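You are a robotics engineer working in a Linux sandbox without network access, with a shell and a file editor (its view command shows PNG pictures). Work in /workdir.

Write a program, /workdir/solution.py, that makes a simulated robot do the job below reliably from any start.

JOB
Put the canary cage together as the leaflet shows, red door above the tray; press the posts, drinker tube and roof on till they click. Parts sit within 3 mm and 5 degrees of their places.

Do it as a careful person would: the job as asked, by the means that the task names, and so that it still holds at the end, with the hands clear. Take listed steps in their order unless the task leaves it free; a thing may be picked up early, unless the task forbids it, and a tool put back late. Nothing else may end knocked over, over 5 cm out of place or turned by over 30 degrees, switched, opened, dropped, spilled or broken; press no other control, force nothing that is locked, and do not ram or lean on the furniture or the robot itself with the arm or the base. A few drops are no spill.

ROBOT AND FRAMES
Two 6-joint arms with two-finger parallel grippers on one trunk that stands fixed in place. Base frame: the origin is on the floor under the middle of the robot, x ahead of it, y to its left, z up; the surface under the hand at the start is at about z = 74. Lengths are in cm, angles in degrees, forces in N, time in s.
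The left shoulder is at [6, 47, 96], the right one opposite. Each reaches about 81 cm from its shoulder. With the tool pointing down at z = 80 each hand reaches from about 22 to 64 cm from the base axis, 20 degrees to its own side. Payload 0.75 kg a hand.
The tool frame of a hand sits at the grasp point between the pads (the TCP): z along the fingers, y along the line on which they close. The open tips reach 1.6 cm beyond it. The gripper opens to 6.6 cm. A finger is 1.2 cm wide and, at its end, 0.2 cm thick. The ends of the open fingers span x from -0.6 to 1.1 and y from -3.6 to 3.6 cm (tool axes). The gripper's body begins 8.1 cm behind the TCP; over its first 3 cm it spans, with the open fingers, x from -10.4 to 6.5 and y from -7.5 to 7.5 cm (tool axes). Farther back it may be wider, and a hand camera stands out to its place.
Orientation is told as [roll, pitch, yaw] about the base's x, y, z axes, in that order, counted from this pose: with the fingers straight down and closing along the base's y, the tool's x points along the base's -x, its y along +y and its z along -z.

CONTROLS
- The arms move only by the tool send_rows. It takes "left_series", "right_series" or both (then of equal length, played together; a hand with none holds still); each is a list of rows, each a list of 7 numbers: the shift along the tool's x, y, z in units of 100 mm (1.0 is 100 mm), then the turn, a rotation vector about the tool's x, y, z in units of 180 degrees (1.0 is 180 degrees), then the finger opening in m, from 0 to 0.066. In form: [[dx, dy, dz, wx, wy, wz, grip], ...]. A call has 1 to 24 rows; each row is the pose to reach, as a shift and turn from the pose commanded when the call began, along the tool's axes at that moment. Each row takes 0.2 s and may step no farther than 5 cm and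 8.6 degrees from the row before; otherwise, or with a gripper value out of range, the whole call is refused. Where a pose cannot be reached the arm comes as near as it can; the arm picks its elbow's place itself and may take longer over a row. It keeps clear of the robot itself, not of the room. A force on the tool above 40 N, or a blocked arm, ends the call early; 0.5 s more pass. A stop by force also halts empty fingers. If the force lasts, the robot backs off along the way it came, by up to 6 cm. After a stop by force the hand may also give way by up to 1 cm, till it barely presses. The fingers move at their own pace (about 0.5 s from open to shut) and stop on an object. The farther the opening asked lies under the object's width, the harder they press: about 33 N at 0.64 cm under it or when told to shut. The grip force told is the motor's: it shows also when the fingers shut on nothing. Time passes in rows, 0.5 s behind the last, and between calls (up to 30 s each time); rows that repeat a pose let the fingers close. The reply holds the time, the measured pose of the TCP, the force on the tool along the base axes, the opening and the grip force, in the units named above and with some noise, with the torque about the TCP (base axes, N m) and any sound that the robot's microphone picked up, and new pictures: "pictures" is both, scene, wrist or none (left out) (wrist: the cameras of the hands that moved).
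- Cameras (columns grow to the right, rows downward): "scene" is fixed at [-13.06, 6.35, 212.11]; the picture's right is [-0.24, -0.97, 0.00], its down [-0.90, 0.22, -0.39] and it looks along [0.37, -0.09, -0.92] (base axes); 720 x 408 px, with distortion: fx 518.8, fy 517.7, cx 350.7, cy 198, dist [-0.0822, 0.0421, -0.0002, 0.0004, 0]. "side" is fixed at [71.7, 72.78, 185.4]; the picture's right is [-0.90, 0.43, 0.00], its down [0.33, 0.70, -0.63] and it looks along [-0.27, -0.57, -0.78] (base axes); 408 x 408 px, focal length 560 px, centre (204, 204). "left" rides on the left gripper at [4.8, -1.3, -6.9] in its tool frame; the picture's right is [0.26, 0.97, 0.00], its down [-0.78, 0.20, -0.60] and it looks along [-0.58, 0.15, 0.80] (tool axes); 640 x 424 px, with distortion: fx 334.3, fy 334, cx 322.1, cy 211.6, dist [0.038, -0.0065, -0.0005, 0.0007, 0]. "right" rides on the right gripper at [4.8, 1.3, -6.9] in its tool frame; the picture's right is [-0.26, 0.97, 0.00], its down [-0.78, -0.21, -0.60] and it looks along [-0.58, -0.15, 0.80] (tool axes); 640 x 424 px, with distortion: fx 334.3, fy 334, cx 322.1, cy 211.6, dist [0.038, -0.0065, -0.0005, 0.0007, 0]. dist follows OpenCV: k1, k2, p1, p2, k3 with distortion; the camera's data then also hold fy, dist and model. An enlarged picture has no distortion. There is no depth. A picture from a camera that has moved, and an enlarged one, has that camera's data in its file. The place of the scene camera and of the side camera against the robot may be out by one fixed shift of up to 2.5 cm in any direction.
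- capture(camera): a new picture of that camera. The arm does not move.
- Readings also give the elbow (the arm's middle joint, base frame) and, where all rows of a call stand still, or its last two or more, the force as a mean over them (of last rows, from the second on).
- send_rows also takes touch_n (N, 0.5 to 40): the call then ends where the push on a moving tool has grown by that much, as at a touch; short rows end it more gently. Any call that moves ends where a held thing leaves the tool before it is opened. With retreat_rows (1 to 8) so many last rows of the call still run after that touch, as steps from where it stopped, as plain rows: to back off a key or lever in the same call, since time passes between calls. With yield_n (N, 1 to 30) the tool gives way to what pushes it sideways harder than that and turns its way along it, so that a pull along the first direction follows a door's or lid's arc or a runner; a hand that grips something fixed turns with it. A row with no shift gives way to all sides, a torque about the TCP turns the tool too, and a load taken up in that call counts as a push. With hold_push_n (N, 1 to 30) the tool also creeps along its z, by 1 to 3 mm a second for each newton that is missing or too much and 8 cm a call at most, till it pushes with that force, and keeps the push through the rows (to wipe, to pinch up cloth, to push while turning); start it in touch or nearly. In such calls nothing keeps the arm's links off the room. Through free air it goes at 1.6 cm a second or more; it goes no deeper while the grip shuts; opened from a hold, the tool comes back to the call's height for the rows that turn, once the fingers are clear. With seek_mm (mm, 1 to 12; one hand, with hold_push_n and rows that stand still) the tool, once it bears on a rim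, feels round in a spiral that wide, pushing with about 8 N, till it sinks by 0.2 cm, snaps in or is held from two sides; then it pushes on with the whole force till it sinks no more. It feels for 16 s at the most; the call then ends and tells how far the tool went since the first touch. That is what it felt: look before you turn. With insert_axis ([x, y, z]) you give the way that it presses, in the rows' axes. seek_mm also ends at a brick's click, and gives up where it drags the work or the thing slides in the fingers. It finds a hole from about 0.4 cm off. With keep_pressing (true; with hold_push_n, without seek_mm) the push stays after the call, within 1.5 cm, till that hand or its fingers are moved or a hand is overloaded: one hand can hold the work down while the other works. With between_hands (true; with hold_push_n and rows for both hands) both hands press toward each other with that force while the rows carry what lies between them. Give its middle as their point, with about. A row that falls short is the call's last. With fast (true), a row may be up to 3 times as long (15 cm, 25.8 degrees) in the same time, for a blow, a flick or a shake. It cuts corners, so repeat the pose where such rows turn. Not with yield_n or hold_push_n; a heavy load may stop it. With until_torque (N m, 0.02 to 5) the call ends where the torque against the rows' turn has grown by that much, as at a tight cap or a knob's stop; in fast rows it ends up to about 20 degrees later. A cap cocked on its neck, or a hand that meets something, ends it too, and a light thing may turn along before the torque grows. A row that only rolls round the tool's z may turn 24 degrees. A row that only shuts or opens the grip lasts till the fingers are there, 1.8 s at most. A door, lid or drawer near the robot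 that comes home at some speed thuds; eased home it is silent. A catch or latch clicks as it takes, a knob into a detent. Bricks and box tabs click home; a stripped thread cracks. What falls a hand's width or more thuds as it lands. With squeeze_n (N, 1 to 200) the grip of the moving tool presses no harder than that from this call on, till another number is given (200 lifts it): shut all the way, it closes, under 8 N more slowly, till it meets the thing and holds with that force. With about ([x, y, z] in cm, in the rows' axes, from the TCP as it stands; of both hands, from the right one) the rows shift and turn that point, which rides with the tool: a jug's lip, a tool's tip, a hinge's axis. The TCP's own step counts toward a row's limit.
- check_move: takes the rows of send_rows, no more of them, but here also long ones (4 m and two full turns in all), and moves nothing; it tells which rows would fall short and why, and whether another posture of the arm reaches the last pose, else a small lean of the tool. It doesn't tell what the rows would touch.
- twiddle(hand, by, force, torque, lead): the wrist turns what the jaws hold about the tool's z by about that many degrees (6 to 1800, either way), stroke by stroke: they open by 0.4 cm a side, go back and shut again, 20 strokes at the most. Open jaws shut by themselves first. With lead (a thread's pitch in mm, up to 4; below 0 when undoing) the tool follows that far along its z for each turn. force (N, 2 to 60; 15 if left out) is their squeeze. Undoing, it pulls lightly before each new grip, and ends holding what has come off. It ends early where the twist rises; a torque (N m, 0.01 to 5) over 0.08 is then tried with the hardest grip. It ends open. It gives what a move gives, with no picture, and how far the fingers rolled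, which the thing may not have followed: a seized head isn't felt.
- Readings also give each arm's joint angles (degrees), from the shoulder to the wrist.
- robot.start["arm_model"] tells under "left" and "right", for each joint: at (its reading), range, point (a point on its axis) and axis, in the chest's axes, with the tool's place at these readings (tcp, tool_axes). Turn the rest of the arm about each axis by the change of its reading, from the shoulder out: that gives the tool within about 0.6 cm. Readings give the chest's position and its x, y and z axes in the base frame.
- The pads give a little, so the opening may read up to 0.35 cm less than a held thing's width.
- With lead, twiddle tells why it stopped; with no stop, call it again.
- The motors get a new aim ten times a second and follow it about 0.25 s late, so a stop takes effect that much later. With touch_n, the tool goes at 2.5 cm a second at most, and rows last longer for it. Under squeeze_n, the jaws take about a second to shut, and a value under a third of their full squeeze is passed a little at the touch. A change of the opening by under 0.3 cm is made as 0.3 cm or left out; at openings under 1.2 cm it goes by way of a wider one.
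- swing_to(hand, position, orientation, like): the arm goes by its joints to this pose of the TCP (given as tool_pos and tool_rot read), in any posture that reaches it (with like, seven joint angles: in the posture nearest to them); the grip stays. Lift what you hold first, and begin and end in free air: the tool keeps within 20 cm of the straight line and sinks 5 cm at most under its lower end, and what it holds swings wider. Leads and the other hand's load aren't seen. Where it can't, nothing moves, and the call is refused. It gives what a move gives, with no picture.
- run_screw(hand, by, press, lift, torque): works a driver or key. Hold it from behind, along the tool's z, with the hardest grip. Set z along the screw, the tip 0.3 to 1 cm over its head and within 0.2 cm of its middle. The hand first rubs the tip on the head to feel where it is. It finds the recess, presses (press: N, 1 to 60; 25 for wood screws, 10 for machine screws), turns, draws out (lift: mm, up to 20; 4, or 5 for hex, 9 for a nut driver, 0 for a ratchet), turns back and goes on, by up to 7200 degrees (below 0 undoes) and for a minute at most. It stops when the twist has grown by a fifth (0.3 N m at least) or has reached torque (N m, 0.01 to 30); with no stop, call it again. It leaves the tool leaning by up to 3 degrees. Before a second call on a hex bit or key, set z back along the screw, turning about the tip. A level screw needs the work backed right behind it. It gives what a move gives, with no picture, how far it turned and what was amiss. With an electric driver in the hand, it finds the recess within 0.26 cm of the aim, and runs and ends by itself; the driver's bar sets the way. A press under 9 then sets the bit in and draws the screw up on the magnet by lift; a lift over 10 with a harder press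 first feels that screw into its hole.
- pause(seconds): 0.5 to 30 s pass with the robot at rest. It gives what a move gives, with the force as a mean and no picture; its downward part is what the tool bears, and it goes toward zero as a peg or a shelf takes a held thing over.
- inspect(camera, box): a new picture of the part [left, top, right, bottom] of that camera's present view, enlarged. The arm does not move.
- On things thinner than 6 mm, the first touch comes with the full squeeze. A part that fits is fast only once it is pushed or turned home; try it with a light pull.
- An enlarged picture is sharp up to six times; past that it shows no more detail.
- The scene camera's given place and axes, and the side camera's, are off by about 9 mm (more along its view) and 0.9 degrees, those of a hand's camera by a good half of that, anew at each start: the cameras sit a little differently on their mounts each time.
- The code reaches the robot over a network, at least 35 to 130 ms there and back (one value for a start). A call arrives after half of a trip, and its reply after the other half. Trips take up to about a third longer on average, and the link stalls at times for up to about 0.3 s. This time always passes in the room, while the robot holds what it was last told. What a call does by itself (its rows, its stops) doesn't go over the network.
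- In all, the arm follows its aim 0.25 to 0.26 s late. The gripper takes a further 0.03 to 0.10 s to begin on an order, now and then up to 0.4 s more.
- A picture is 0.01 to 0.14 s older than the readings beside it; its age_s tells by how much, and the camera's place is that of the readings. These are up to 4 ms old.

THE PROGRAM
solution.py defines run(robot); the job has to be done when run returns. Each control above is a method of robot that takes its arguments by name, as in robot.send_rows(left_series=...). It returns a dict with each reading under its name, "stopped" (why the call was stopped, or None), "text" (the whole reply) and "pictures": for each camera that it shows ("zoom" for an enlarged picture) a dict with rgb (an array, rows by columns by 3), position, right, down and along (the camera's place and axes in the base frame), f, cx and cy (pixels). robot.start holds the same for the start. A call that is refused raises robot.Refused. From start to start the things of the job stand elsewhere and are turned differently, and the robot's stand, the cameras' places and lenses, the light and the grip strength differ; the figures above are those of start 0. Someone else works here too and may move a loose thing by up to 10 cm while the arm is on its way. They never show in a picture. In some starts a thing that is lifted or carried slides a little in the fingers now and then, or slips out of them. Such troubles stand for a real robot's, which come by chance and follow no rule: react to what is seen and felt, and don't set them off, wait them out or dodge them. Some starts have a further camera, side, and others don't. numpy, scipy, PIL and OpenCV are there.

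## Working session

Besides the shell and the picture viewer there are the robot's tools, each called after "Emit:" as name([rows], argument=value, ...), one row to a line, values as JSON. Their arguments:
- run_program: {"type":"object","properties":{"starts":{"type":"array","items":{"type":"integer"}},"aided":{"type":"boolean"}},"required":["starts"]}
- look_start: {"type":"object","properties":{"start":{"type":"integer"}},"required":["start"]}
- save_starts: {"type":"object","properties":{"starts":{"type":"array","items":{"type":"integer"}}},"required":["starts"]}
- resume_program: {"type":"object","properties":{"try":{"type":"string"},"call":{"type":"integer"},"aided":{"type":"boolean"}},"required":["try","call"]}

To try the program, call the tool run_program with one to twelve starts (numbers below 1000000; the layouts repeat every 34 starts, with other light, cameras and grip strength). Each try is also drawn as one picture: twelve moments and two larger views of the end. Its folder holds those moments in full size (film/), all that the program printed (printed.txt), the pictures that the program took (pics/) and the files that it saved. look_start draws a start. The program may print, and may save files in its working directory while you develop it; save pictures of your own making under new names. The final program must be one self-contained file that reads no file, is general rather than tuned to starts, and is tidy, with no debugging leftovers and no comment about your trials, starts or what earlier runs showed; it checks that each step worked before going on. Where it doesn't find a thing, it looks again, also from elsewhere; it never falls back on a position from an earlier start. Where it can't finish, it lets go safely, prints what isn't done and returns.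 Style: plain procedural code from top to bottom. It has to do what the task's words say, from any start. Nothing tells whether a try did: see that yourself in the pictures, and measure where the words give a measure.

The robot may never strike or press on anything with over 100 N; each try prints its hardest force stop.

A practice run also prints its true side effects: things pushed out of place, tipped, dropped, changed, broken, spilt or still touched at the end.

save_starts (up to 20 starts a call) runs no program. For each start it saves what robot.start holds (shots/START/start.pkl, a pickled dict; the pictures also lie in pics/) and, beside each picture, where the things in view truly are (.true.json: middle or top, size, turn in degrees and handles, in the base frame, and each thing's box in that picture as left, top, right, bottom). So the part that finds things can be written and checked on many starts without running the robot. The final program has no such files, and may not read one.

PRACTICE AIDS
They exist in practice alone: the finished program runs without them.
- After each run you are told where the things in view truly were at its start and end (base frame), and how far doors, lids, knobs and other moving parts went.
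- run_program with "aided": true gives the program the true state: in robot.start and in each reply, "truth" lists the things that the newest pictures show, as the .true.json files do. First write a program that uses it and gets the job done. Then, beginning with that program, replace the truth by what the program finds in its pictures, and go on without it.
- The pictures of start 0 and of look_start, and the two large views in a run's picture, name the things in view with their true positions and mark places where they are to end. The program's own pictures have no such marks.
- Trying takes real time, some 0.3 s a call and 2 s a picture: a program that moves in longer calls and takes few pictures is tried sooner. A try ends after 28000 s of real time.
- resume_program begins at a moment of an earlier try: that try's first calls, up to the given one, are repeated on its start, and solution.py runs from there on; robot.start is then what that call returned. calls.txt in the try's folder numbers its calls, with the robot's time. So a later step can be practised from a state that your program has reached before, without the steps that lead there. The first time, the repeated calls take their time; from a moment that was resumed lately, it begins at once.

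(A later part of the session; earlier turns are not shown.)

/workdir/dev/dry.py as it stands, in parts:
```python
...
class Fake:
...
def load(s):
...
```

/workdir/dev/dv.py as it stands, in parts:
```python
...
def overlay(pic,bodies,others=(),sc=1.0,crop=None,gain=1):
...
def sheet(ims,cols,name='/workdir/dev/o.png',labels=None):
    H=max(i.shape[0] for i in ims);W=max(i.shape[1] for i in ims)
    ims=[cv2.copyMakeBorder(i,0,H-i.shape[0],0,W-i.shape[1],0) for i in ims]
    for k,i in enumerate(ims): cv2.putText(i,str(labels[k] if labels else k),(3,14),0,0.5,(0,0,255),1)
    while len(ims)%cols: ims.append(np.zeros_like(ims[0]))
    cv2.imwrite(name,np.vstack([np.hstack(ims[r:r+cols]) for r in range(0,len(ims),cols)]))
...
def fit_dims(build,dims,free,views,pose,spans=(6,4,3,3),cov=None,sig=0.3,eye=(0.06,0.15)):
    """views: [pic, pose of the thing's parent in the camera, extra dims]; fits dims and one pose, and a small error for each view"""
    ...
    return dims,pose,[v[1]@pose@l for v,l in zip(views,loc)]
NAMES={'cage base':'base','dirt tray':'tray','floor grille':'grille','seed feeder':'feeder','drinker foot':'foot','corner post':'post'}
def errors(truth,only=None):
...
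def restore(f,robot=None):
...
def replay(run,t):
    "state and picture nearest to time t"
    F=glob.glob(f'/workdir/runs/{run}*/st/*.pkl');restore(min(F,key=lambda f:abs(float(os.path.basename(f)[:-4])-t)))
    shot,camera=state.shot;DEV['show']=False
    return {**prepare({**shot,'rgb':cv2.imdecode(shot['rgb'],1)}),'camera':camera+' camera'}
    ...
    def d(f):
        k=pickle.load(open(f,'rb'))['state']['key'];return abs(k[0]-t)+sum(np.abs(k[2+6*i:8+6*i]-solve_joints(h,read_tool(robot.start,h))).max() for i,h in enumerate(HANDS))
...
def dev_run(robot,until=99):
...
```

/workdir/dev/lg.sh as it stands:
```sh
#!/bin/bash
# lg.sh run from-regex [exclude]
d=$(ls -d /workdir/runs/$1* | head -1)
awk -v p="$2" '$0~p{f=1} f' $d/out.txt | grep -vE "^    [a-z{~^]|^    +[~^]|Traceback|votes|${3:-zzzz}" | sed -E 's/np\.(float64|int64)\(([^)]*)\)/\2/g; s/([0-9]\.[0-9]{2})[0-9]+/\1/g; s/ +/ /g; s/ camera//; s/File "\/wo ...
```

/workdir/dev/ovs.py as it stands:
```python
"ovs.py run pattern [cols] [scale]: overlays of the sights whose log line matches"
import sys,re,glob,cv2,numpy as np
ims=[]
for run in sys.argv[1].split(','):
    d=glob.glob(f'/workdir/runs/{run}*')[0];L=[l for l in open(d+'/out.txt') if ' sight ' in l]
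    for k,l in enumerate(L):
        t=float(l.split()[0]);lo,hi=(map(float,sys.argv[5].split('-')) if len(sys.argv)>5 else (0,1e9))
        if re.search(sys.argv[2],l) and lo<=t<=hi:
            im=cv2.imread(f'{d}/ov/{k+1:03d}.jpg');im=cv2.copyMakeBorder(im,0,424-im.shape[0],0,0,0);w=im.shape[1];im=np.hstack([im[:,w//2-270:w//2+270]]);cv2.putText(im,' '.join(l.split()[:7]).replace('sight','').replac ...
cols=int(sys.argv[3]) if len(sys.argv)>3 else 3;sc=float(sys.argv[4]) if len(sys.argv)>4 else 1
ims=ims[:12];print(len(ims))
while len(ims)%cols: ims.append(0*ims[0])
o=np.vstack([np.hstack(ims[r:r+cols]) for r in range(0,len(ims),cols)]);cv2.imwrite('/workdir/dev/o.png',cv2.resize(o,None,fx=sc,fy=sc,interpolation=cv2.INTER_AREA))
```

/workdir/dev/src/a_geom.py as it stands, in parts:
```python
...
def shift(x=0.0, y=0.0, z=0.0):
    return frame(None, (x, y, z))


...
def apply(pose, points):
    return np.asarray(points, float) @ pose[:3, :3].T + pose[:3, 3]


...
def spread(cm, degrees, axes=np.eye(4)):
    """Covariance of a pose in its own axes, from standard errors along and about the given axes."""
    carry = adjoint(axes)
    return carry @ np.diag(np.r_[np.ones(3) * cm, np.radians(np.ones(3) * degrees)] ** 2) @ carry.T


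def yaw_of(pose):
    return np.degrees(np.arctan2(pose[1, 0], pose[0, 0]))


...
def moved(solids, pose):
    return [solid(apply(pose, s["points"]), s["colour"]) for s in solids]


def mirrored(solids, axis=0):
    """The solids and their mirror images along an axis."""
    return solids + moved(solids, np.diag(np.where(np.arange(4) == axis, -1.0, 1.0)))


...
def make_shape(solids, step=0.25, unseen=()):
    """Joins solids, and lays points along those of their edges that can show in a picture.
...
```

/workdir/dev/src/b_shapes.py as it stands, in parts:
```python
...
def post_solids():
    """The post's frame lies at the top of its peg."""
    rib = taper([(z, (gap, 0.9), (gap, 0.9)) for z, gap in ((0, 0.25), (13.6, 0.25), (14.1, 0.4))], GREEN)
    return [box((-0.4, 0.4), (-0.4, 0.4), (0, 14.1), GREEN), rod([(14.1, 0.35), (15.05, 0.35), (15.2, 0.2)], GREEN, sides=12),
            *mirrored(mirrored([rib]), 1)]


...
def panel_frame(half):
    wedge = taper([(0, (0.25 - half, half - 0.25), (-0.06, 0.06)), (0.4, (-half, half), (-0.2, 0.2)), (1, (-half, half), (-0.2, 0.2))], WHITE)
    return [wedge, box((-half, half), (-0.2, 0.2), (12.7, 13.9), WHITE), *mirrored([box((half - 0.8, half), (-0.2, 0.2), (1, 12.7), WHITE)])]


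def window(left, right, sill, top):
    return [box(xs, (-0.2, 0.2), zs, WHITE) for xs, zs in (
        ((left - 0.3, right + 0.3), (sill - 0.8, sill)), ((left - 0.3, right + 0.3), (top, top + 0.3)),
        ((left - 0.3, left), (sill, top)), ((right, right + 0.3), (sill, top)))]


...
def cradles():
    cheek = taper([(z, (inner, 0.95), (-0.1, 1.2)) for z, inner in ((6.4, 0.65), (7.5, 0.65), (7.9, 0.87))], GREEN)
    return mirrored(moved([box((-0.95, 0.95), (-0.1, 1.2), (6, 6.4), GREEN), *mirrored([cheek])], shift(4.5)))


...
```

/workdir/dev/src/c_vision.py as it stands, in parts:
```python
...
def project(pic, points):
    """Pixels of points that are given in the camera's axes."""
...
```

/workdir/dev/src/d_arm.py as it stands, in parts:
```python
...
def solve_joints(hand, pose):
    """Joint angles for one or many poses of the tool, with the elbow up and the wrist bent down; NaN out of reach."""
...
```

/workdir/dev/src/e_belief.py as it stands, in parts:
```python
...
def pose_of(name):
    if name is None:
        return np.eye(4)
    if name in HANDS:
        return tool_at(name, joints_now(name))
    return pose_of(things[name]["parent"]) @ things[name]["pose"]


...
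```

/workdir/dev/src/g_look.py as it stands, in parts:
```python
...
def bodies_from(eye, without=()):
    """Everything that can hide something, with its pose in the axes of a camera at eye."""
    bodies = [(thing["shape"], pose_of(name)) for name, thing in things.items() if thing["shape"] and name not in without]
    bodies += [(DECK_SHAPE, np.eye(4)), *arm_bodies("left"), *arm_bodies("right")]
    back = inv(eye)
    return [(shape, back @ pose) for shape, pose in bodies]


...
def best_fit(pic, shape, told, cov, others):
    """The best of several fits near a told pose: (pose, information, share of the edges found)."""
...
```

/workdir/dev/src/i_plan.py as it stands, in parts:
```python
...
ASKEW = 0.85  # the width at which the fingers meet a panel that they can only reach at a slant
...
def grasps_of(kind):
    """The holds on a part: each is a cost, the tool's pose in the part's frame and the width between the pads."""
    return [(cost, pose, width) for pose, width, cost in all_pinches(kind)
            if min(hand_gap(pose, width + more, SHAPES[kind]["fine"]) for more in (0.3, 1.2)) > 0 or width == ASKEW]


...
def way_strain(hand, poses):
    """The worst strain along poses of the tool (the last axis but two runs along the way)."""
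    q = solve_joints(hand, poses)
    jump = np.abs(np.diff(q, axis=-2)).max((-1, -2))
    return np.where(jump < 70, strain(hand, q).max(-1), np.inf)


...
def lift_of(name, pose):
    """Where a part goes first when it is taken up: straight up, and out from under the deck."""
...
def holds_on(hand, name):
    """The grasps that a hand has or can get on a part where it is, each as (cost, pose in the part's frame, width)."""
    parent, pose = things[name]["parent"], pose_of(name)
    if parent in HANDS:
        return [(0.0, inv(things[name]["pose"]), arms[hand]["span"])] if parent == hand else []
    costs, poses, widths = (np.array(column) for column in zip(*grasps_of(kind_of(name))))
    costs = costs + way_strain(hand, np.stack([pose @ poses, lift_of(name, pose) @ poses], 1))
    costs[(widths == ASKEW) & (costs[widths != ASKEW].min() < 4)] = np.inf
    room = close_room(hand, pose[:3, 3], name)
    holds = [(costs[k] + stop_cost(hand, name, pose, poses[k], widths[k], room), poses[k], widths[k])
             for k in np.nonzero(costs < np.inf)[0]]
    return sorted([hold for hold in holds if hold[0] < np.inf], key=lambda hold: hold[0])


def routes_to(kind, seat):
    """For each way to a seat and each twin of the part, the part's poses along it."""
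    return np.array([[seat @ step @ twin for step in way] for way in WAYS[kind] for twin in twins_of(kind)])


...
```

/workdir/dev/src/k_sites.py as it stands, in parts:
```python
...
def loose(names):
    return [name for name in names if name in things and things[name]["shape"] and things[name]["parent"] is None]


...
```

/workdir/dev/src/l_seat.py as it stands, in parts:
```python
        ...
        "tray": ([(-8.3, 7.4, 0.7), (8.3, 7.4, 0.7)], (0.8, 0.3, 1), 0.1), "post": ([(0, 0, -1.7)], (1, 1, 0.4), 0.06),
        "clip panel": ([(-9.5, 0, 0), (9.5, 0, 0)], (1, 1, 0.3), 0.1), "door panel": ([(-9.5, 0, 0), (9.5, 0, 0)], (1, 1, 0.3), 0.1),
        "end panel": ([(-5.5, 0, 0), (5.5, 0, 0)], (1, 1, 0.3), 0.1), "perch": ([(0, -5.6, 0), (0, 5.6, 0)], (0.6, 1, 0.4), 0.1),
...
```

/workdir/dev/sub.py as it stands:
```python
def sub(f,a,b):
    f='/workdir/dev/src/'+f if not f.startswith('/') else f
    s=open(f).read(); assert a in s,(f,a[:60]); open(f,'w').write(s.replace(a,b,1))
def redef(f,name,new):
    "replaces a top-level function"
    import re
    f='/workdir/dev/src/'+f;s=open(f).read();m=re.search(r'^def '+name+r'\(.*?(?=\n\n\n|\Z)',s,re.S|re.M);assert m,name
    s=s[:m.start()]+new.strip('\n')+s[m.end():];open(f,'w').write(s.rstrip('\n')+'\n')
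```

```bash
cd /workdir/dev; ./lg.sh 025 "STEP 15" "settle|votes|errors|wider" | cut -c1-150 | tail -120
```

```text
 851.3 STEP 15 cuttlebone
 851.3 plan cuttlebone {'cost': 0.23, 'hand': 'right', 'hold': 0.0, 'route': 1}
 851.3 == checkpoint held cuttlebone cpu 1
 863.0 sight right base: share 0.60 d2 1.4 [ 0.18 0.05 -0.01 -0.2 -0.12 -0.04]
 863.0 measure cuttlebone doubt 0.06 {'cuttlebone': [], 'base': []}
 865.4 lead [-0. 2.99 10.47] miss [ 0.1 -0.1 -0.07] force [4.2 9.5 0.5] width 3.1 ERR [-0.08 0.08 0.1 ] tilt 8
 868.3 lead [-0. 1.49 3.47] miss [-0.07 0. 0.1 ] force [-0.4 0.5 2.2] width 3.1 ERR [-0. -0.01 0.07] tilt 8
 868.3 sight right base: share 0.71 d2 3.2 [-0.12 -0.04 0.08 -0.18 0.04 -0.06]
 868.3 sight right cuttlebone: share 0.57 d2 0.5 [ 0.01 0.01 0.04 -0.19 0.15 0.43]
 868.3 measure cuttlebone doubt 0.05 {'cuttlebone': [True], 'base': [True]}
 870.9 lead [-0. 0.49 2.97] miss [-0.13 -0.02 -0. ] force [-4.2 -7.5 0. ] width 3.1 ERR [ 0.18 0.02 -0.03] tilt 8
 872.7 lead [-0. 0.49 0.87] miss [-0.05 -0.18 0.04] force [1.3 1. 2. ] width 3.1 ERR [0.1 0.06 0.01] tilt 8
 888.2 sight left base: share 0.61 d2 0.5 [-0.17 -0.09 -0.02 -0.02 0.12 -0.13]
 891.7 sight left base: share 0.52 d2 0.9 [ 0.02 0.02 -0.01 -0.07 -0.17 0.03]
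 891.7 measure base doubt 0.06 {'base': [True]}
 896.0 pushed cuttlebone [-0.03 -0.3 -0.13] [-4.8 8.2 0.1]
 898.5 sight left base: share 0.57 d2 1.1 [-0.17 0.04 -0.06 0.1 0.07 -0.14]
 898.5 sight left cuttlebone: share 0.65 d2 2.3 [-0.08 -0.12 0.37 -0.73 0.21 -0.33]
 898.5 measure cuttlebone doubt 0.15 {'cuttlebone': [True], 'base': [True]}
 898.5 seated? cuttlebone [True] off 0.36 [ 0.08 0.11 0.31 0.73 -0.21 -0.33] ERR [ 0.11 -0.12 0.22] tilt 0
 898.5 == checkpoint s16 cpu 13
 898.5 STEP 16 foot
 898.5 plan foot {'cost': 2.30, 'hand': 'left', 'hold': 1.0, 'route': 0}
 914.9 sight left foot: share 0.59 d2 1.0 [ 0. 0.17 -0.03 0.23 0. 0.11]
 916.4 measure foot doubt 0.12 {'foot': []}
 919.8 grip left foot width 2.83 of 3.00 off [-0. -0.09 -0.15 0.26 -0.01 0.15]
 921.0 sight left foot: share 0.52 d2 8.5 [ 0.06 0.51 -0.67 -8.57 0.57 -0.59]
 921.0 plan foot {'cost': 0.0, 'hand': 'left', 'hold': 0.0, 'route': 0}
 921.0 == checkpoint held foot cpu 19
 927.7 sight left base: share 0.43 d2 0.9 [0.04 0.07 0.02 0.09 0.18 0.04]
 927.7 sight right base: share 0.63 d2 1.2 [ 0.14 0.12 -0.06 0.27 -0.24 0.21]
 927.7 sight right foot: share 0.79 d2 8.9 [-0.26 -0.65 0.58 7.87 -0.75 0.56]
 941.2 sight right base: share 0.55 d2 2.0 [ 0.26 0.29 -0.04 0.32 -0.14 -0.12]
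 941.2 sight right foot: share 0.73 d2 2.6 [ 0.09 -0.06 0.19 -0.03 0.33 0.18]
 941.2 measure foot doubt 0.07 {'foot': [True, True], 'base': [True, True]}
 944.5 lead [ 0. -3.5 1.5] miss [ 0.04 -0.02 0.01] force [-1.6 9.7 0.7] width 2.83 ERR [-0.1 -0.06 -0.01] tilt 0
 946.9 lead [0. 0. 1.5] miss [ 0.08 -0.14 -0.03] force [-3.3 10.2 1.3] width 2.83 ERR [-0.1 -0.09 0.07] tilt 0
 948.7 lead [ 0. 0. -0.1] miss [0.1 0.03 0.26] force [ 0.5 -3. 4. ] width 2.83 ERR [-0.07 -0.01 0.04] tilt 1
 951.3 sight left base: share 0.46 d2 2.0 [ 0.19 -0.23 -0.17 -0.15 -0.03 0.05]
 951.3 sight left foot: share 0.61 d2 1.6 [ 0.1 0.13 -0.01 2.33 -0.07 -0.35]
 951.3 measure foot doubt 0.12 {'foot': [True], 'base': [True]}
 951.3 seated? foot [True] off 0.19 [ 0.09 0.13 -0. 2.27 -0.07 -0.34] ERR [-0.06 0.02 -0.07] tilt 2
 951.3 == checkpoint s17 cpu 37
 951.3 STEP 17 feeder
 951.3 plan feeder 1 {'cost': 0.92, 'hand': 'right', 'hold': 0.9, 'route': 0}
 962.9 sight right feeder 1: share 0.83 d2 2.9 [-0.16 -0.12 -0.19 -0.2 -0.05 -0.13]
 964.4 measure feeder 1 doubt 0.11 {'feeder 1': []}
 968.3 grip right feeder 1 width 4.30 of 4.40 off [ 0. 0.01 -0.06 0.03 -0.17 0. ]
 969.5 sight right feeder 1: share 0.77 d2 0.3 [ 0.02 -0.02 -0.05 -0.45 0.11 -0.26]
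 969.5 plan feeder 1 {'cost': 0.08, 'hand': 'right', 'hold': 0.0, 'route': 0}
 969.5 == checkpoint held feeder 1 cpu 40
 973.2 sight right base: share 0.69 d2 1.1 [0.05 0.13 0.11 0.19 0.07 0.13]
 973.2 measure feeder 1 doubt 0.07 {'feeder 1': [], 'base': []}
 975.2 lead [ 0. -2.3 1.7] miss [-0.07 0.17 -0.09] force [-3.5 -1.5 1.9] width 4.3 ERR [-0.13 -0.07 -0.08] tilt 1
 978.8 lead [0. 0. 1.7] miss [0.19 0.11 0.05] force [-3.3 -3.4 2.6] width 4.3 ERR [-0.06 -0.08 -0.15] tilt 1
 980.8 lead [ 0. 0. -0.1] miss [0.17 0.05 0.07] force [0.3 0.2 2.4] width 4.3 ERR [-0.1 -0.1 -0.12] tilt 1
 983.4 sight right base: share 0.60 d2 0.5 [-0.03 0.15 0.02 0.08 0.02 -0.19]
 983.4 sight right feeder 1: share 0.69 d2 1.6 [ 0.14 0.16 -0.19 1.65 -0.06 0.03]
 983.4 measure feeder 1 doubt 0.11 {'feeder 1': [True], 'base': [True]}
 983.4 seated? feeder 1 [True] off 0.30 [ 0.14 0.15 -0.17 1.62 -0.07 0.02] ERR [-0.14 -0.16 -0.17] tilt 2
 983.4 == checkpoint s18 cpu 47
 983.4 STEP 18 tube
 983.4 plan tube {'cost': 0.95, 'hand': 'left', 'hold': 1.0, 'route': 11}
 995.7 sight left tube: share 0.73 d2 0.1 [-0.04 0.04 0.01 -0. -0. -0.05]
 997.2 measure tube doubt 0.12 {'tube': []}
 999.8 grip left tube width 2.54 of 2.78 off [ 0.03 0.04 0.02 -0.13 0.16 0.07]
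1001.1 sight left tube: share 0.79 d2 0.8 [-0.02 0.02 0.14 -0.08 0.11 -0.01]
1001.1 plan tube {'cost': 0.0, 'hand': 'left', 'hold': 0.0, 'route': 11}
1001.1 == checkpoint held tube cpu 50
1009.7 sight left base: share 0.68 d2 0.7 [-0.21 -0.03 0.02 0.07 0.25 0.14]
1014.9 sight right base: share 0.68 d2 0.8 [ 0.05 0.24 0.02 0.25 -0.05 -0.11]
1014.9 sight right foot: share 0.75 d2 3.0 [-0.05 -0.1 0.11 -0.22 0.49 -0.05]
1014.9 sight right tube: share 0.79 d2 3.5 [0.04 0.09 0.05 0.18 0.15 0. ]
1023.3 sight right base: share 0.66 d2 0.8 [-0.12 0.1 0.15 0.19 0.23 0.1 ]
1023.3 sight right foot: share 0.79 d2 0.5 [ 0.02 -0.01 -0.09 -0.05 0.02 0.13]
1023.3 sight right tube: share 0.73 d2 1.4 [-0.01 0.02 -0.07 0.26 -0.28 -0. ]
1023.3 measure tube doubt 0.04 {'tube': [True, True], 'foot': [True, True], 'base': [True, True]}
1025.7 lead [0. 0. 1.2] miss [ 0.29 -0.25 0.21] force [-0.5 -1.8 2.7] width 2.54 
1028.7 lead [0. 0. 0.3] miss [ 0.01 -0.02 -0.02] force [0.3 0.2 1.5] width 2.54 
1030.3 press 14 [ 0.14 -0.04 -0.05] force [-0.8 5. 13.2] 
1031.9 press 21 [ 0.2 0.01 -0.1 ] force [-1.3 3.3 20.9] heard: snap
1035.4 sight left base: share 0.65 d2 1.6 [ 0.14 -0.03 -0.06 -0.12 0.04 0.29]
1035.4 sight left foot: share 0.26 d2 3.2 [ 0.05 0.01 0.06 -0.21 0.13 0.47]
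1035.4 sight left tube: share 0.52 d2 5.2 [-0.06 0.65 -0.04 1.37 0.02 -0.63]
1035.4 sight scene base: share 0.53 d2 6.4 [-0.2 -0.06 -0. 0.07 0.02 -0.05]
1035.4 sight scene foot: share 0.19 d2 3.3 [ 0.08 0.04 -0.2 0.01 0.02 0.17]
1035.4 sight scene tube: share 0.53 d2 17.4 [ 0.04 0.15 1.23 1.97 -0.58 -1.06]
1035.4 measure tube doubt 0.11 {'tube': [True, True], 'foot': [False, False], 'base': [True, True]}
1035.4 seated? tube [True, True] off 0.39 [-0.05 -0.32 -0.09 -2.95 1.19 -1.58] 
1035.4 == checkpoint s19 cpu 71
1035.4 STEP 19 roof
1035.4 plan roof {'cost': 0.21, 'hand': 'right', 'hold': 0.2, 'route': 0}
1052.5 sight right roof: share 0.47 d2 1.8 [-0.33 0.05 0.03 0.22 0.3 -0.2 ]
1054.2 measure roof doubt 0.11 {'roof': []}
1058.4 grip right roof width 1.33 of 1.26 off [-0.06 0.05 -0.1 -0.11 -0.02 -0.16]
1059.6 sight right roof: share 0.49 d2 2.2 [-0.18 -0.02 -0.09 0.09 -0.1 0.14]
1059.6 plan roof {'cost': 0.0, 'hand': 'right', 'hold': 0.0, 'route': 0}
1059.6 == checkpoint held roof cpu 74
1070.2 sight right base: share 0.41 d2 0.8 [ 0.05 0.19 0.04 0.26 -0.05 -0.15]
1070.2 sight right base: share 0.43 d2 1.2 [ 0.07 0.24 0.13 0.34 -0.01 -0.09]
1070.2 sight right roof: share 0.51 d2 0.5 [-0.01 -0.01 -0.01 0.09 0.01 0.03]
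1070.2 sight scene base: share 0.45 d2 0.7 [-0.01 0. 0.07 0.02 0.01 -0.14]
1070.2 sight scene roof: share 0.71 d2 1.3 [-0.11 -0.19 -0.12 -0.18 -0.07 0.13]
1070.2 sight left base: share 0.58 d2 9.7 [-0.13 -0.02 -0.05 -0.09 -0.01 0.32]
1070.2 sight left roof: share 0.29 d2 1.6 [-0.02 0.07 -0.13 0.08 -0.23 -0. ]
1083.4 sight left base: share 0.50 d2 1.0 [-0. 0.13 0.04 0.24 0.1 -0.13]
1083.4 sight left roof: share 0.61 d2 1.9 [ 0.01 0.02 0.1 0.11 -0.21 -0.01]
1083.4 measure roof doubt 0.06 {'roof': [True, True, False, True], 'base': [False, True, True, True]}
1086.1 lead [0. 0. 1.5] miss [ 0.01 -0.01 -0.17] force [5.4 8.2 0.4] width 1.33 
1087.5 lead [0. 0. 0.4] miss [-0.02 -0.02 0.1 ] force [2.7 3.9 0.8] width 1.33 
1089.3 press 14 [ 0.05 -0.09 0.02] force [ 2.5 3.2 12.4] 
1090.9 press 21 [ 0.09 -0.12 0. ] force [ 5.2 6.8 17.5] 
1092.5 press 27 [ 0.22 -0.24 -0.15] force [ 6.4 7.6 22.2] heard: snap
1096.0 sight right base: share 0.36 d2 2.1 [ 0.12 -0.22 -0.11 -0.05 -0.2 -0.07]
1096.0 sight right roof: share 0.55 d2 0.8 [ 0.16 -0.18 -0.14 -0.25 -0.05 0.21]
1096.0 sight left base: share 0.52 d2 1.1 [ 0.11 0.01 -0.01 0.05 0.03 -0.11]
1096.0 sight left roof: share 0.66 d2 0.4 [ 0.02 0.03 0.03 0.12 0.05 -0.06]
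1096.0 measure roof doubt 0.13 {'roof': [True, True], 'base': [False, True]}
1096.0 seated? roof [True, True] off 0.14 [ 0.02 -0.06 -0.08 -0.12 0.02 0.22] 
1096.0 == checkpoint s20 cpu 97
```

View /workdir/runs/025_start3/film.png

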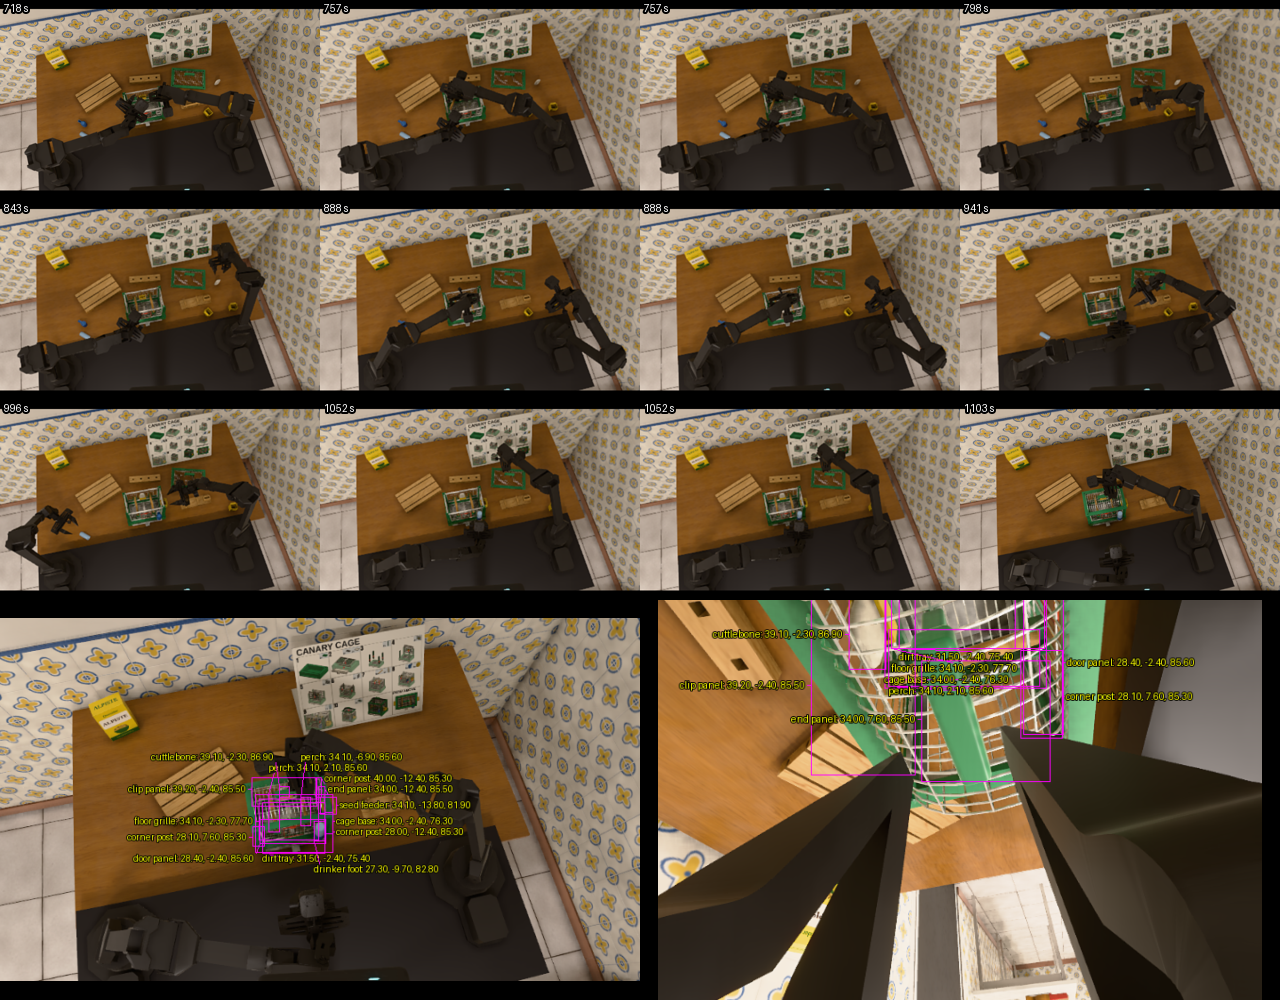

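```bash
cd /workdir/dev; python ovs.py 025 "tube|roof" 4 0.6 1014-1100; cat dry_a.txt dry_b.txt
```

```text
12
0 cpu 155 t 694 grips 26 []
1 cpu 141 t 659 grips 26 []
2 cpu 158 t 690 grips 26 []
3 cpu 137 t 690 grips 27 []
4 cpu 103 t 726 grips 27 []
5 cpu 107 t 686 grips 25 []
6 cpu 168 t 700 grips 26 []
7 cpu 153 t 710 grips 26 []
8 cpu 142 t 678 grips 26 []
9 cpu 124 t 693 grips 25 []
10 cpu 82 t 677 grips 25 []
11 cpu 52 t 308 grips 12 ["9 clip panel: the arms can't bring the clip panel to its place"]
```

View /workdir/dev/o.png

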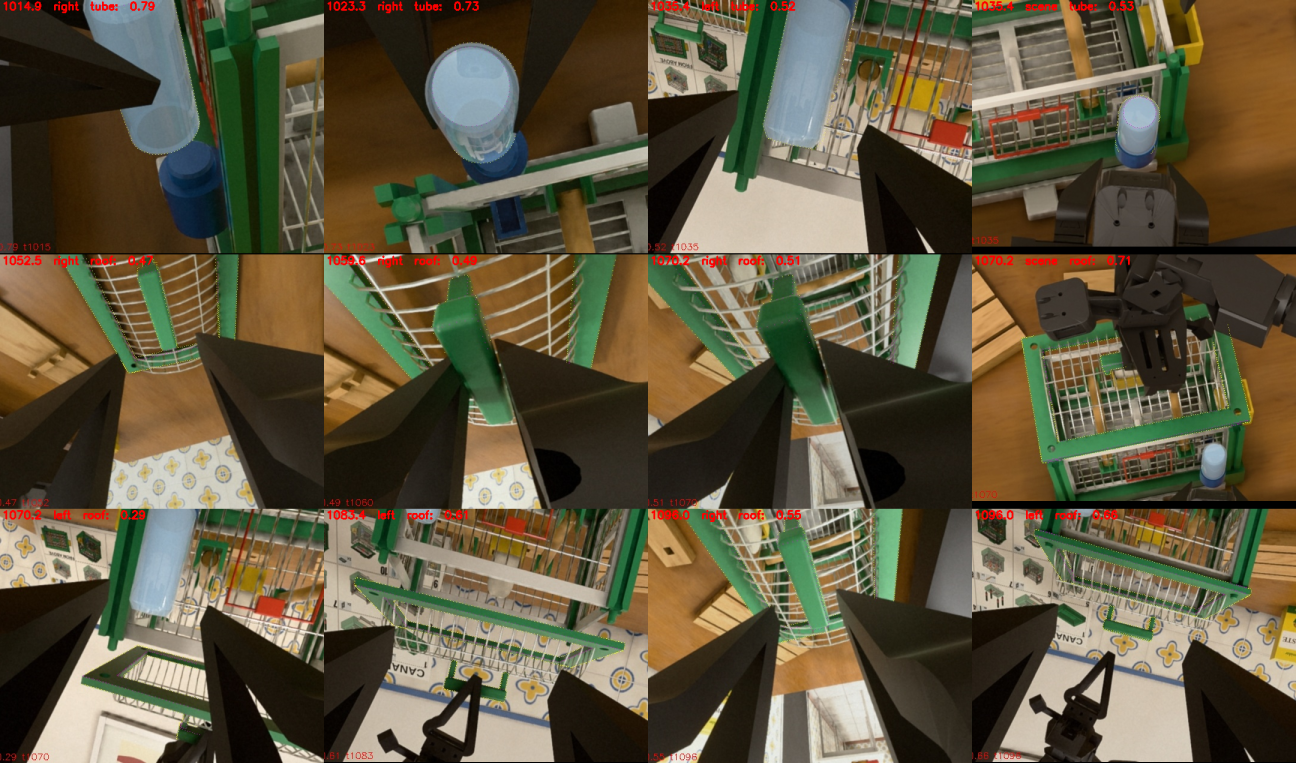

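```bash
cd /workdir/dev; cat > t.py <<'E'
from dv import *
F=sorted(glob.glob('/workdir/runs/025*/st/*.pkl'))
for f in F:
    D=pickle.load(open(f,'rb'));T={t['name']:t for t in D['truth']};b=T['cage base']
    print(f[-11:],*['%s %s t%d y%d |'%(n[:9],np.subtract(T[n]['centre'],b['centre']),T[n]['tilt'],T[n]['yaw']) for n in('cuttlebone','drinker foot','door panel') if n in T],b['tilt'],b['yaw']) if float(f[-11:-4])>940 else 0
import dv
V=[]
for run,ts in(('025',[927.7,941.2,951.3,1014.9,1023.3,1035.4,1070.2,1083.4,1096.0,888.2,898.5]),('022',[581.5,592.7,620.6,633.2,699.4,725.3]),('024',[754.6,776.1,786.7,827.5,835.2])):
    for t in ts:
        pic=replay(run,t)
        if pic['camera'].startswith('scene'): continue
        eye=pose_of(pic['camera']);P=inv(eye)@(pose_of('base')@DOOR_SEAT if run!='022' or t>590 else pose_of('door panel'))
        px=project(pic,apply(P,(7,0,6)))
        if (px<20).any() or (px>pic['size']-20).any(): continue
        pic['others']=bodies_from(eye,['base','door panel']);V.append([pic,P,{}]);print(run,t,px)
def build(d):
    door=[box((-0.7, 0.7), (-0.4, 0), (8.9, 9.9), RED), box((-2.75, 2.75), (-0.25, -0.1), (9.7, 9.85), RED),*mirrored([box((2.6, 2.75), (-0.25, -0.1), (1.2, 9.7), RED)])]
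    return make_shape([*panel_frame(9.5), *cradles(), *door, *window(d['l'], d['r'], d['s'], d['t']),*moved(post_solids(),shift(10,0,0))])
for v in V: v[1]=best_fit(v[0],build(dict(l=6.1,r=8,s=4.4,t=8.2)),v[1],spread(.15,.4),v[0]['others'])[0]
ims=[]
for v in V:
    c=project(v[0],apply(v[1],(7,0,6.3)));r=v[0]['f'][0]*4/apply(v[1],(7,0,6.3))[2]
    im=overlay(v[0],[(build(dict(l=6.1,r=8,s=4.4,t=8.2)),v[1])],v[0]['others'],2);im=np.pad(im,((600,600),(600,600),(0,0)));x,y=(c*2+600).astype(int);r=int(min(2*r,590))
    ims.append(cv2.resize(im[y-r:y+r,x-r:x+r],(330,330),interpolation=cv2.INTER_AREA))
sheet(ims[:12],4)
E
python t.py
```

```text
00941.2.pkl cuttlebon [ 5.2  0.1 10.6] t0 y90 | drinker f [-10.9  -7.    8.7] t9 y-90 | door pane [-5.5  0.   9.2] t0 y-90 | 0 -90.0
00951.3.pkl cuttlebon [ 5.1  0.1 10.6] t0 y90 | drinker f [-6.8 -7.1  6.5] t2 y-90 | door pane [-5.6  0.   9.2] t0 y-90 | 0 -90.0
00962.9.pkl cuttlebon [ 5.1  0.1 10.6] t0 y90 | drinker f [-6.8 -7.1  6.5] t2 y-90 | door pane [-5.6  0.   9.2] t0 y-90 | 0 -90.0
00969.5.pkl cuttlebon [ 5.1  0.1 10.6] t0 y90 | drinker f [-6.8 -7.1  6.5] t2 y-90 | door pane [-5.6  0.   9.2] t0 y-90 | 0 -90.0
00973.2.pkl cuttlebon [ 5.1  0.1 10.6] t0 y90 | drinker f [-6.8 -7.1  6.5] t2 y-90 | door pane [-5.6  0.   9.2] t0 y-90 | 0 -90.0
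00983.4.pkl cuttlebon [ 5.1  0.1 10.6] t0 y90 | drinker f [-6.8 -7.1  6.5] t2 y-90 | door pane [-5.6  0.   9.2] t0 y-90 | 0 -90.0
00995.7.pkl cuttlebon [ 5.1  0.1 10.6] t0 y90 | drinker f [-6.8 -7.1  6.5] t2 y-90 | door pane [-5.6  0.   9.2] t0 y-90 | 0 -90.0
01001.1.pkl cuttlebon [ 5.1  0.1 10.6] t0 y90 | drinker f [-6.8 -7.1  6.5] t2 y-90 | door pane [-5.6  0.   9.2] t0 y-90 | 0 -90.0
01009.7.pkl cuttlebon [ 5.1  0.1 10.6] t0 y90 | drinker f [-6.8 -7.1  6.5] t2 y-90 | door pane [-5.6  0.   9.2] t0 y-90 | 0 -90.0
01014.9.pkl cuttlebon [ 5.1  0.1 10.6] t0 y90 | drinker f [-6.8 -7.1  6.5] t2 y-90 | door pane [-5.6  0.   9.2] t0 y-90 | 0 -90.0
01023.3.pkl cuttlebon [ 5.1  0.1 10.6] t0 y90 | drinker f [-6.8 -7.1  6.5] t2 y-90 | door pane [-5.6  0.   9.2] t0 y-90 | 0 -90.0
01035.4.pkl cuttlebon [ 5.1  0.2 10.6] t0 y90 | drinker f [-6.8 -7.2  6.5] t2 y-90 | door pane [-5.6  0.1  9.3] t0 y-90 | 0 -90.0
01052.5.pkl cuttlebon [ 5.1  0.2 10.6] t0 y90 | drinker f [-6.8 -7.2  6.5] t2 y-90 | door pane [-5.6  0.1  9.3] t0 y-90 | 0 -90.0
01059.6.pkl cuttlebon [ 5.1  0.2 10.6] t0 y90 | drinker f [-6.8 -7.2  6.5] t2 y-90 | door pane [-5.6  0.1  9.3] t0 y-90 | 0 -90.0
01070.2.pkl cuttlebon [ 5.1  0.2 10.6] t0 y90 | drinker f [-6.8 -7.2  6.5] t2 y-90 | door pane [-5.6  0.1  9.3] t0 y-90 | 0 -90.0
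01083.4.pkl cuttlebon [ 5.1  0.2 10.6] t0 y90 | drinker f [-6.8 -7.2  6.5] t2 y-90 | door pane [-5.6  0.1  9.3] t0 y-90 | 0 -90.0
01096.0.pkl cuttlebon [ 5.1  0.1 10.6] t0 y90 | drinker f [-6.7 -7.3  6.5] t2 y-90 | door pane [-5.6  0.   9.3] t0 y-90 | 0 -90.0
025 927.7 [426.91 280.96]
025 941.2 [395.65 220.47]
025 951.3 [311.13 271.84]
025 1014.9 [434.02 249.43]
025 1023.3 [352.13 322.64]
025 1070.2 [343.5   41.88]
025 888.2 [378.16 305.12]
022 581.5 [329.18 266.13]
022 592.7 [304.69  99.47]
022 633.2 [527.59 264.2 ]
022 699.4 [307.64 263.73]
022 725.3 [295.48 105.81]
024 835.2 [209.63  57.3 ]
```

View /workdir/dev/o.png

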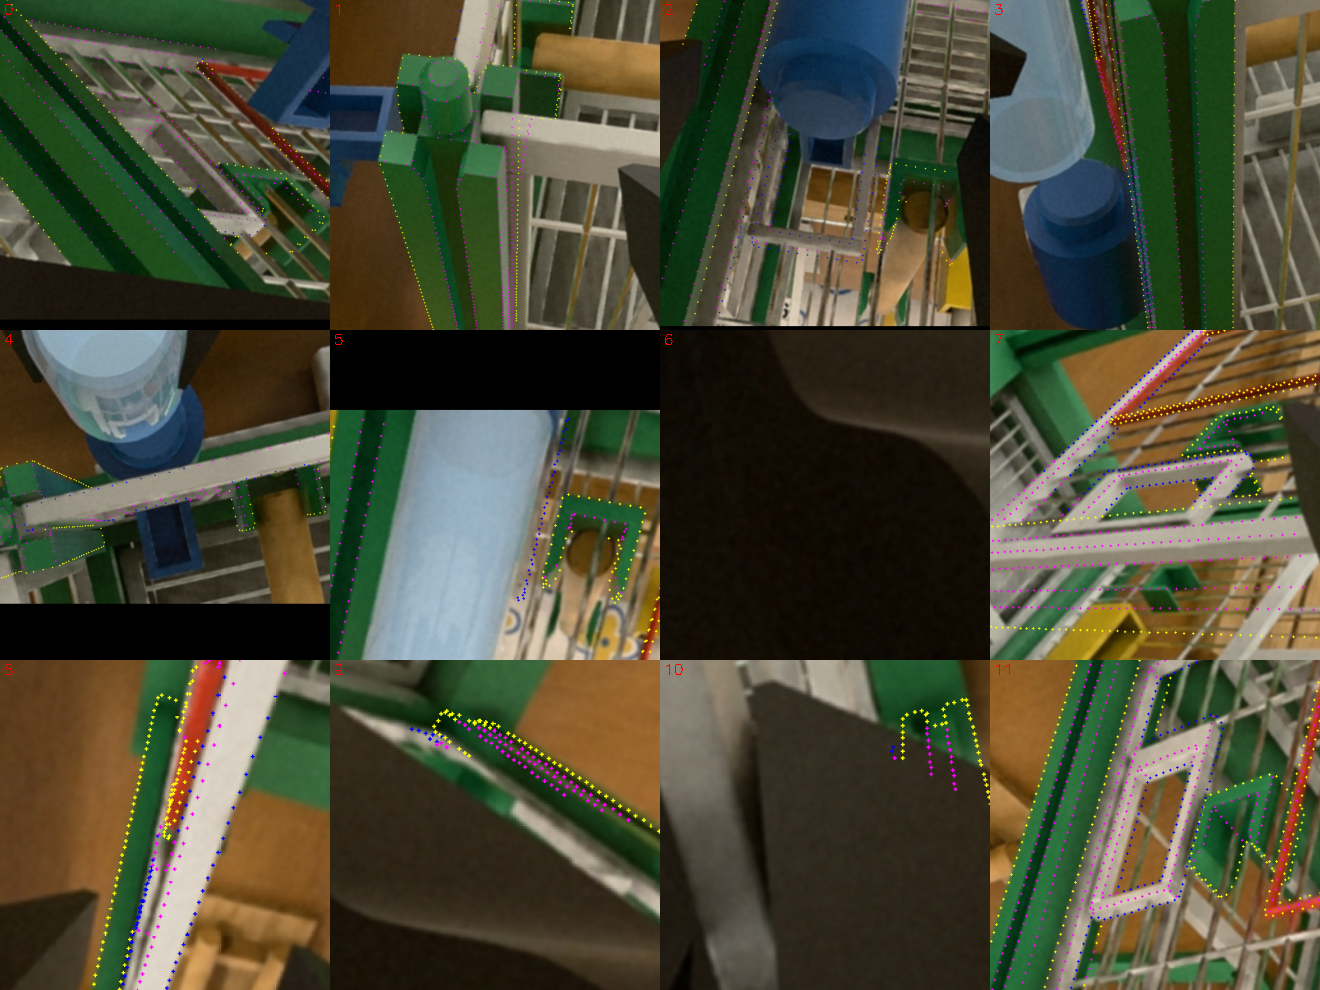

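```bash
cd /workdir/dev; cat >> t.py <<'E'
W=[V[k] for k in(0,2,7,11)]+V[12:]
D,P,C=fit_dims(build,dict(l=6.1,r=8,s=4.4,t=8.2),['l','r','s','t'],W,np.eye(4),spans=(7,5,4,3),eye=(.1,.4),cov=spread(.01,.05),sig=.2)
E
python t.py | tail -1
```

```text
l=6.179(0.007) r=8.168(0.008) s=4.590(0.019) t=8.198(0.013) shares [0.65 0.43 0.48 0.65 0.29]
```

```bash
cd /workdir/dev; cat > t.py <<'E'
from dry import *
restore('dry/11_9.pkl');state.robot=Fake()
name='clip panel';print(pose_of(name)[:3,3],yaw_of(pose_of(name)),pose_of('base')[:3,3],yaw_of(pose_of('base')))
for n in loose(things): print(n,pose_of(n)[:3,3],round(yaw_of(pose_of(n))))
H=holds_on('left',name)
for c,p,w in H: print('%.1f'%c,p[:3,3],p[:3,2],p[:3,0],w,solve_joints('left',pose_of(name)@p))
routes=pose_of('base')@routes_to(name,SEATS[name][0])
for c,p,w in H: print(solve_joints('left',routes[0]@p))
costs, poses, widths = (np.array(column) for column in zip(*grasps_of(name)));pose=pose_of(name)
costs = costs + way_strain('left', np.stack([pose @ poses, lift_of(name, pose) @ poses], 1))
for k in np.argsort(costs)[:12]: print('%.1f'%costs[k],poses[k][:3,3],poses[k][:3,2],widths[k])
E
python t.py
```

```text
[65.43 34.47 74.6 ] 83.99999999999999 [36.  2. 74.] -90.0
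base [36.  2. 74.] -90
roof [ 57.99 -42.84  74.  ] -102
post rack [56.65  8.4  74.  ] 179
panel rack [60.6  34.97 74.  ] -96
feeder 1 [ 47.5 -39.2  74. ] 65
feeder 2 [30. 28. 74.] -128
foot [45.26 35.12 74.  ] -40
perch rack [ 41.9  -18.55  74.  ] 0
tube [ 44.65 -49.53  75.39] -120
cuttlebone [ 28.9 -40.7  77.5] -167
5.7 [-3.47  0.   13.48] [-0.5   0.   -0.87] [-0.87  0.    0.5 ] 0.4 [ -5.73  59.05  32.71 -30.09  86.02 -87.38]
5.8 [-3.73 -0.   13.63] [-0.5   0.   -0.87] [ 0.87  0.   -0.5 ] 0.4 [ -5.98  58.98  32.55 -30.08  86.08  92.28]
7.4 [-7.22  0.   13.48] [-0.5   0.   -0.87] [-0.87  0.    0.5 ] 0.4 [ -9.38  59.59  31.66 -29.91  84.64 -90.81]
7.7 [-7.48 -0.   13.63] [-0.5   0.   -0.87] [ 0.87  0.   -0.5 ] 0.4 [ -9.63  59.61  31.31 -29.88  84.78  88.81]
[[ -46.9    45.25   19.61  -19.99   92.15 -141.76]
 [ -46.9    36.59   51.7   -21.29   70.18 -133.45]
 [ -46.9    38.48   63.72  -23.95   57.32 -127.49]]
[[-47.09    nan    nan    nan    nan    nan]
 [-47.09  37.16  50.41 -21.13  70.78  46.08]
 [-47.09  38.85  62.77 -23.73  57.78  52.02]]
[[ -49.55     nan     nan     nan     nan     nan]
 [ -49.55   46.65   33.41  -19.45   76.98 -139.01]
 [ -49.55   45.7    50.52  -21.59   61.83 -132.97]]
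[[-49.72    nan    nan    nan    nan    nan]
 [-49.72  47.82  30.92 -19.29  78.17  40.38]
 [-49.72  46.25  49.22 -21.38  62.47  46.53]]
3.9 [ 0.28  0.   13.48] [-0.5   0.   -0.87] 0.4
4.0 [ 0.02 -0.   13.63] [-0.5   0.   -0.87] 0.4
4.5 [ 0.32  0.   13.41] [-0.71  0.   -0.71] 0.4
4.5 [-3.47  0.   13.48] [-0.5   0.   -0.87] 0.4
4.6 [-3.73 -0.   13.63] [-0.5   0.   -0.87] 0.4
6.4 [-7.22  0.   13.48] [-0.5   0.   -0.87] 0.4
6.6 [-7.48 -0.   13.63] [-0.5   0.   -0.87] 0.4
7.2 [-0.15 -0.   13.6 ] [ 0.   -0.21 -0.98] 0.85
7.2 [ 0.15  0.   13.6 ] [ 0.   -0.21 -0.98] 0.85
7.2 [ 0.07  0.   13.63] [ 0.25 -0.21 -0.94] 0.85
7.2 [ 0.22  0.   13.55] [-0.25 -0.21 -0.94] 0.85
7.2 [-0.22 -0.   13.55] [ 0.25 -0.21 -0.94] 0.85
```

```bash
cd /workdir/dev; python - <<'E'
from sub import *
sub('i_plan.py','(costs[widths != ASKEW].min() < 4)','(costs[widths != ASKEW].min() < 1.5)')
E
cat > ../solution.py <<'E'
import sys
sys.path.insert(0, '/workdir/dev')
from dv import *
def run(robot):
    dev_run(robot, 99)
E
python dry.py 11; df -h /workdir | tail -1; du -sh ../runs; free -m
```

```text
11 cpu 134 t 731 grips 26 []
/dev/vda        252G  3.2G   79G   4% /
1.3G	../runs
               total        used        free      shared  buff/cache   available
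Mem:            3984         332        3360          13         517        3651
Swap:              0           0           0
```

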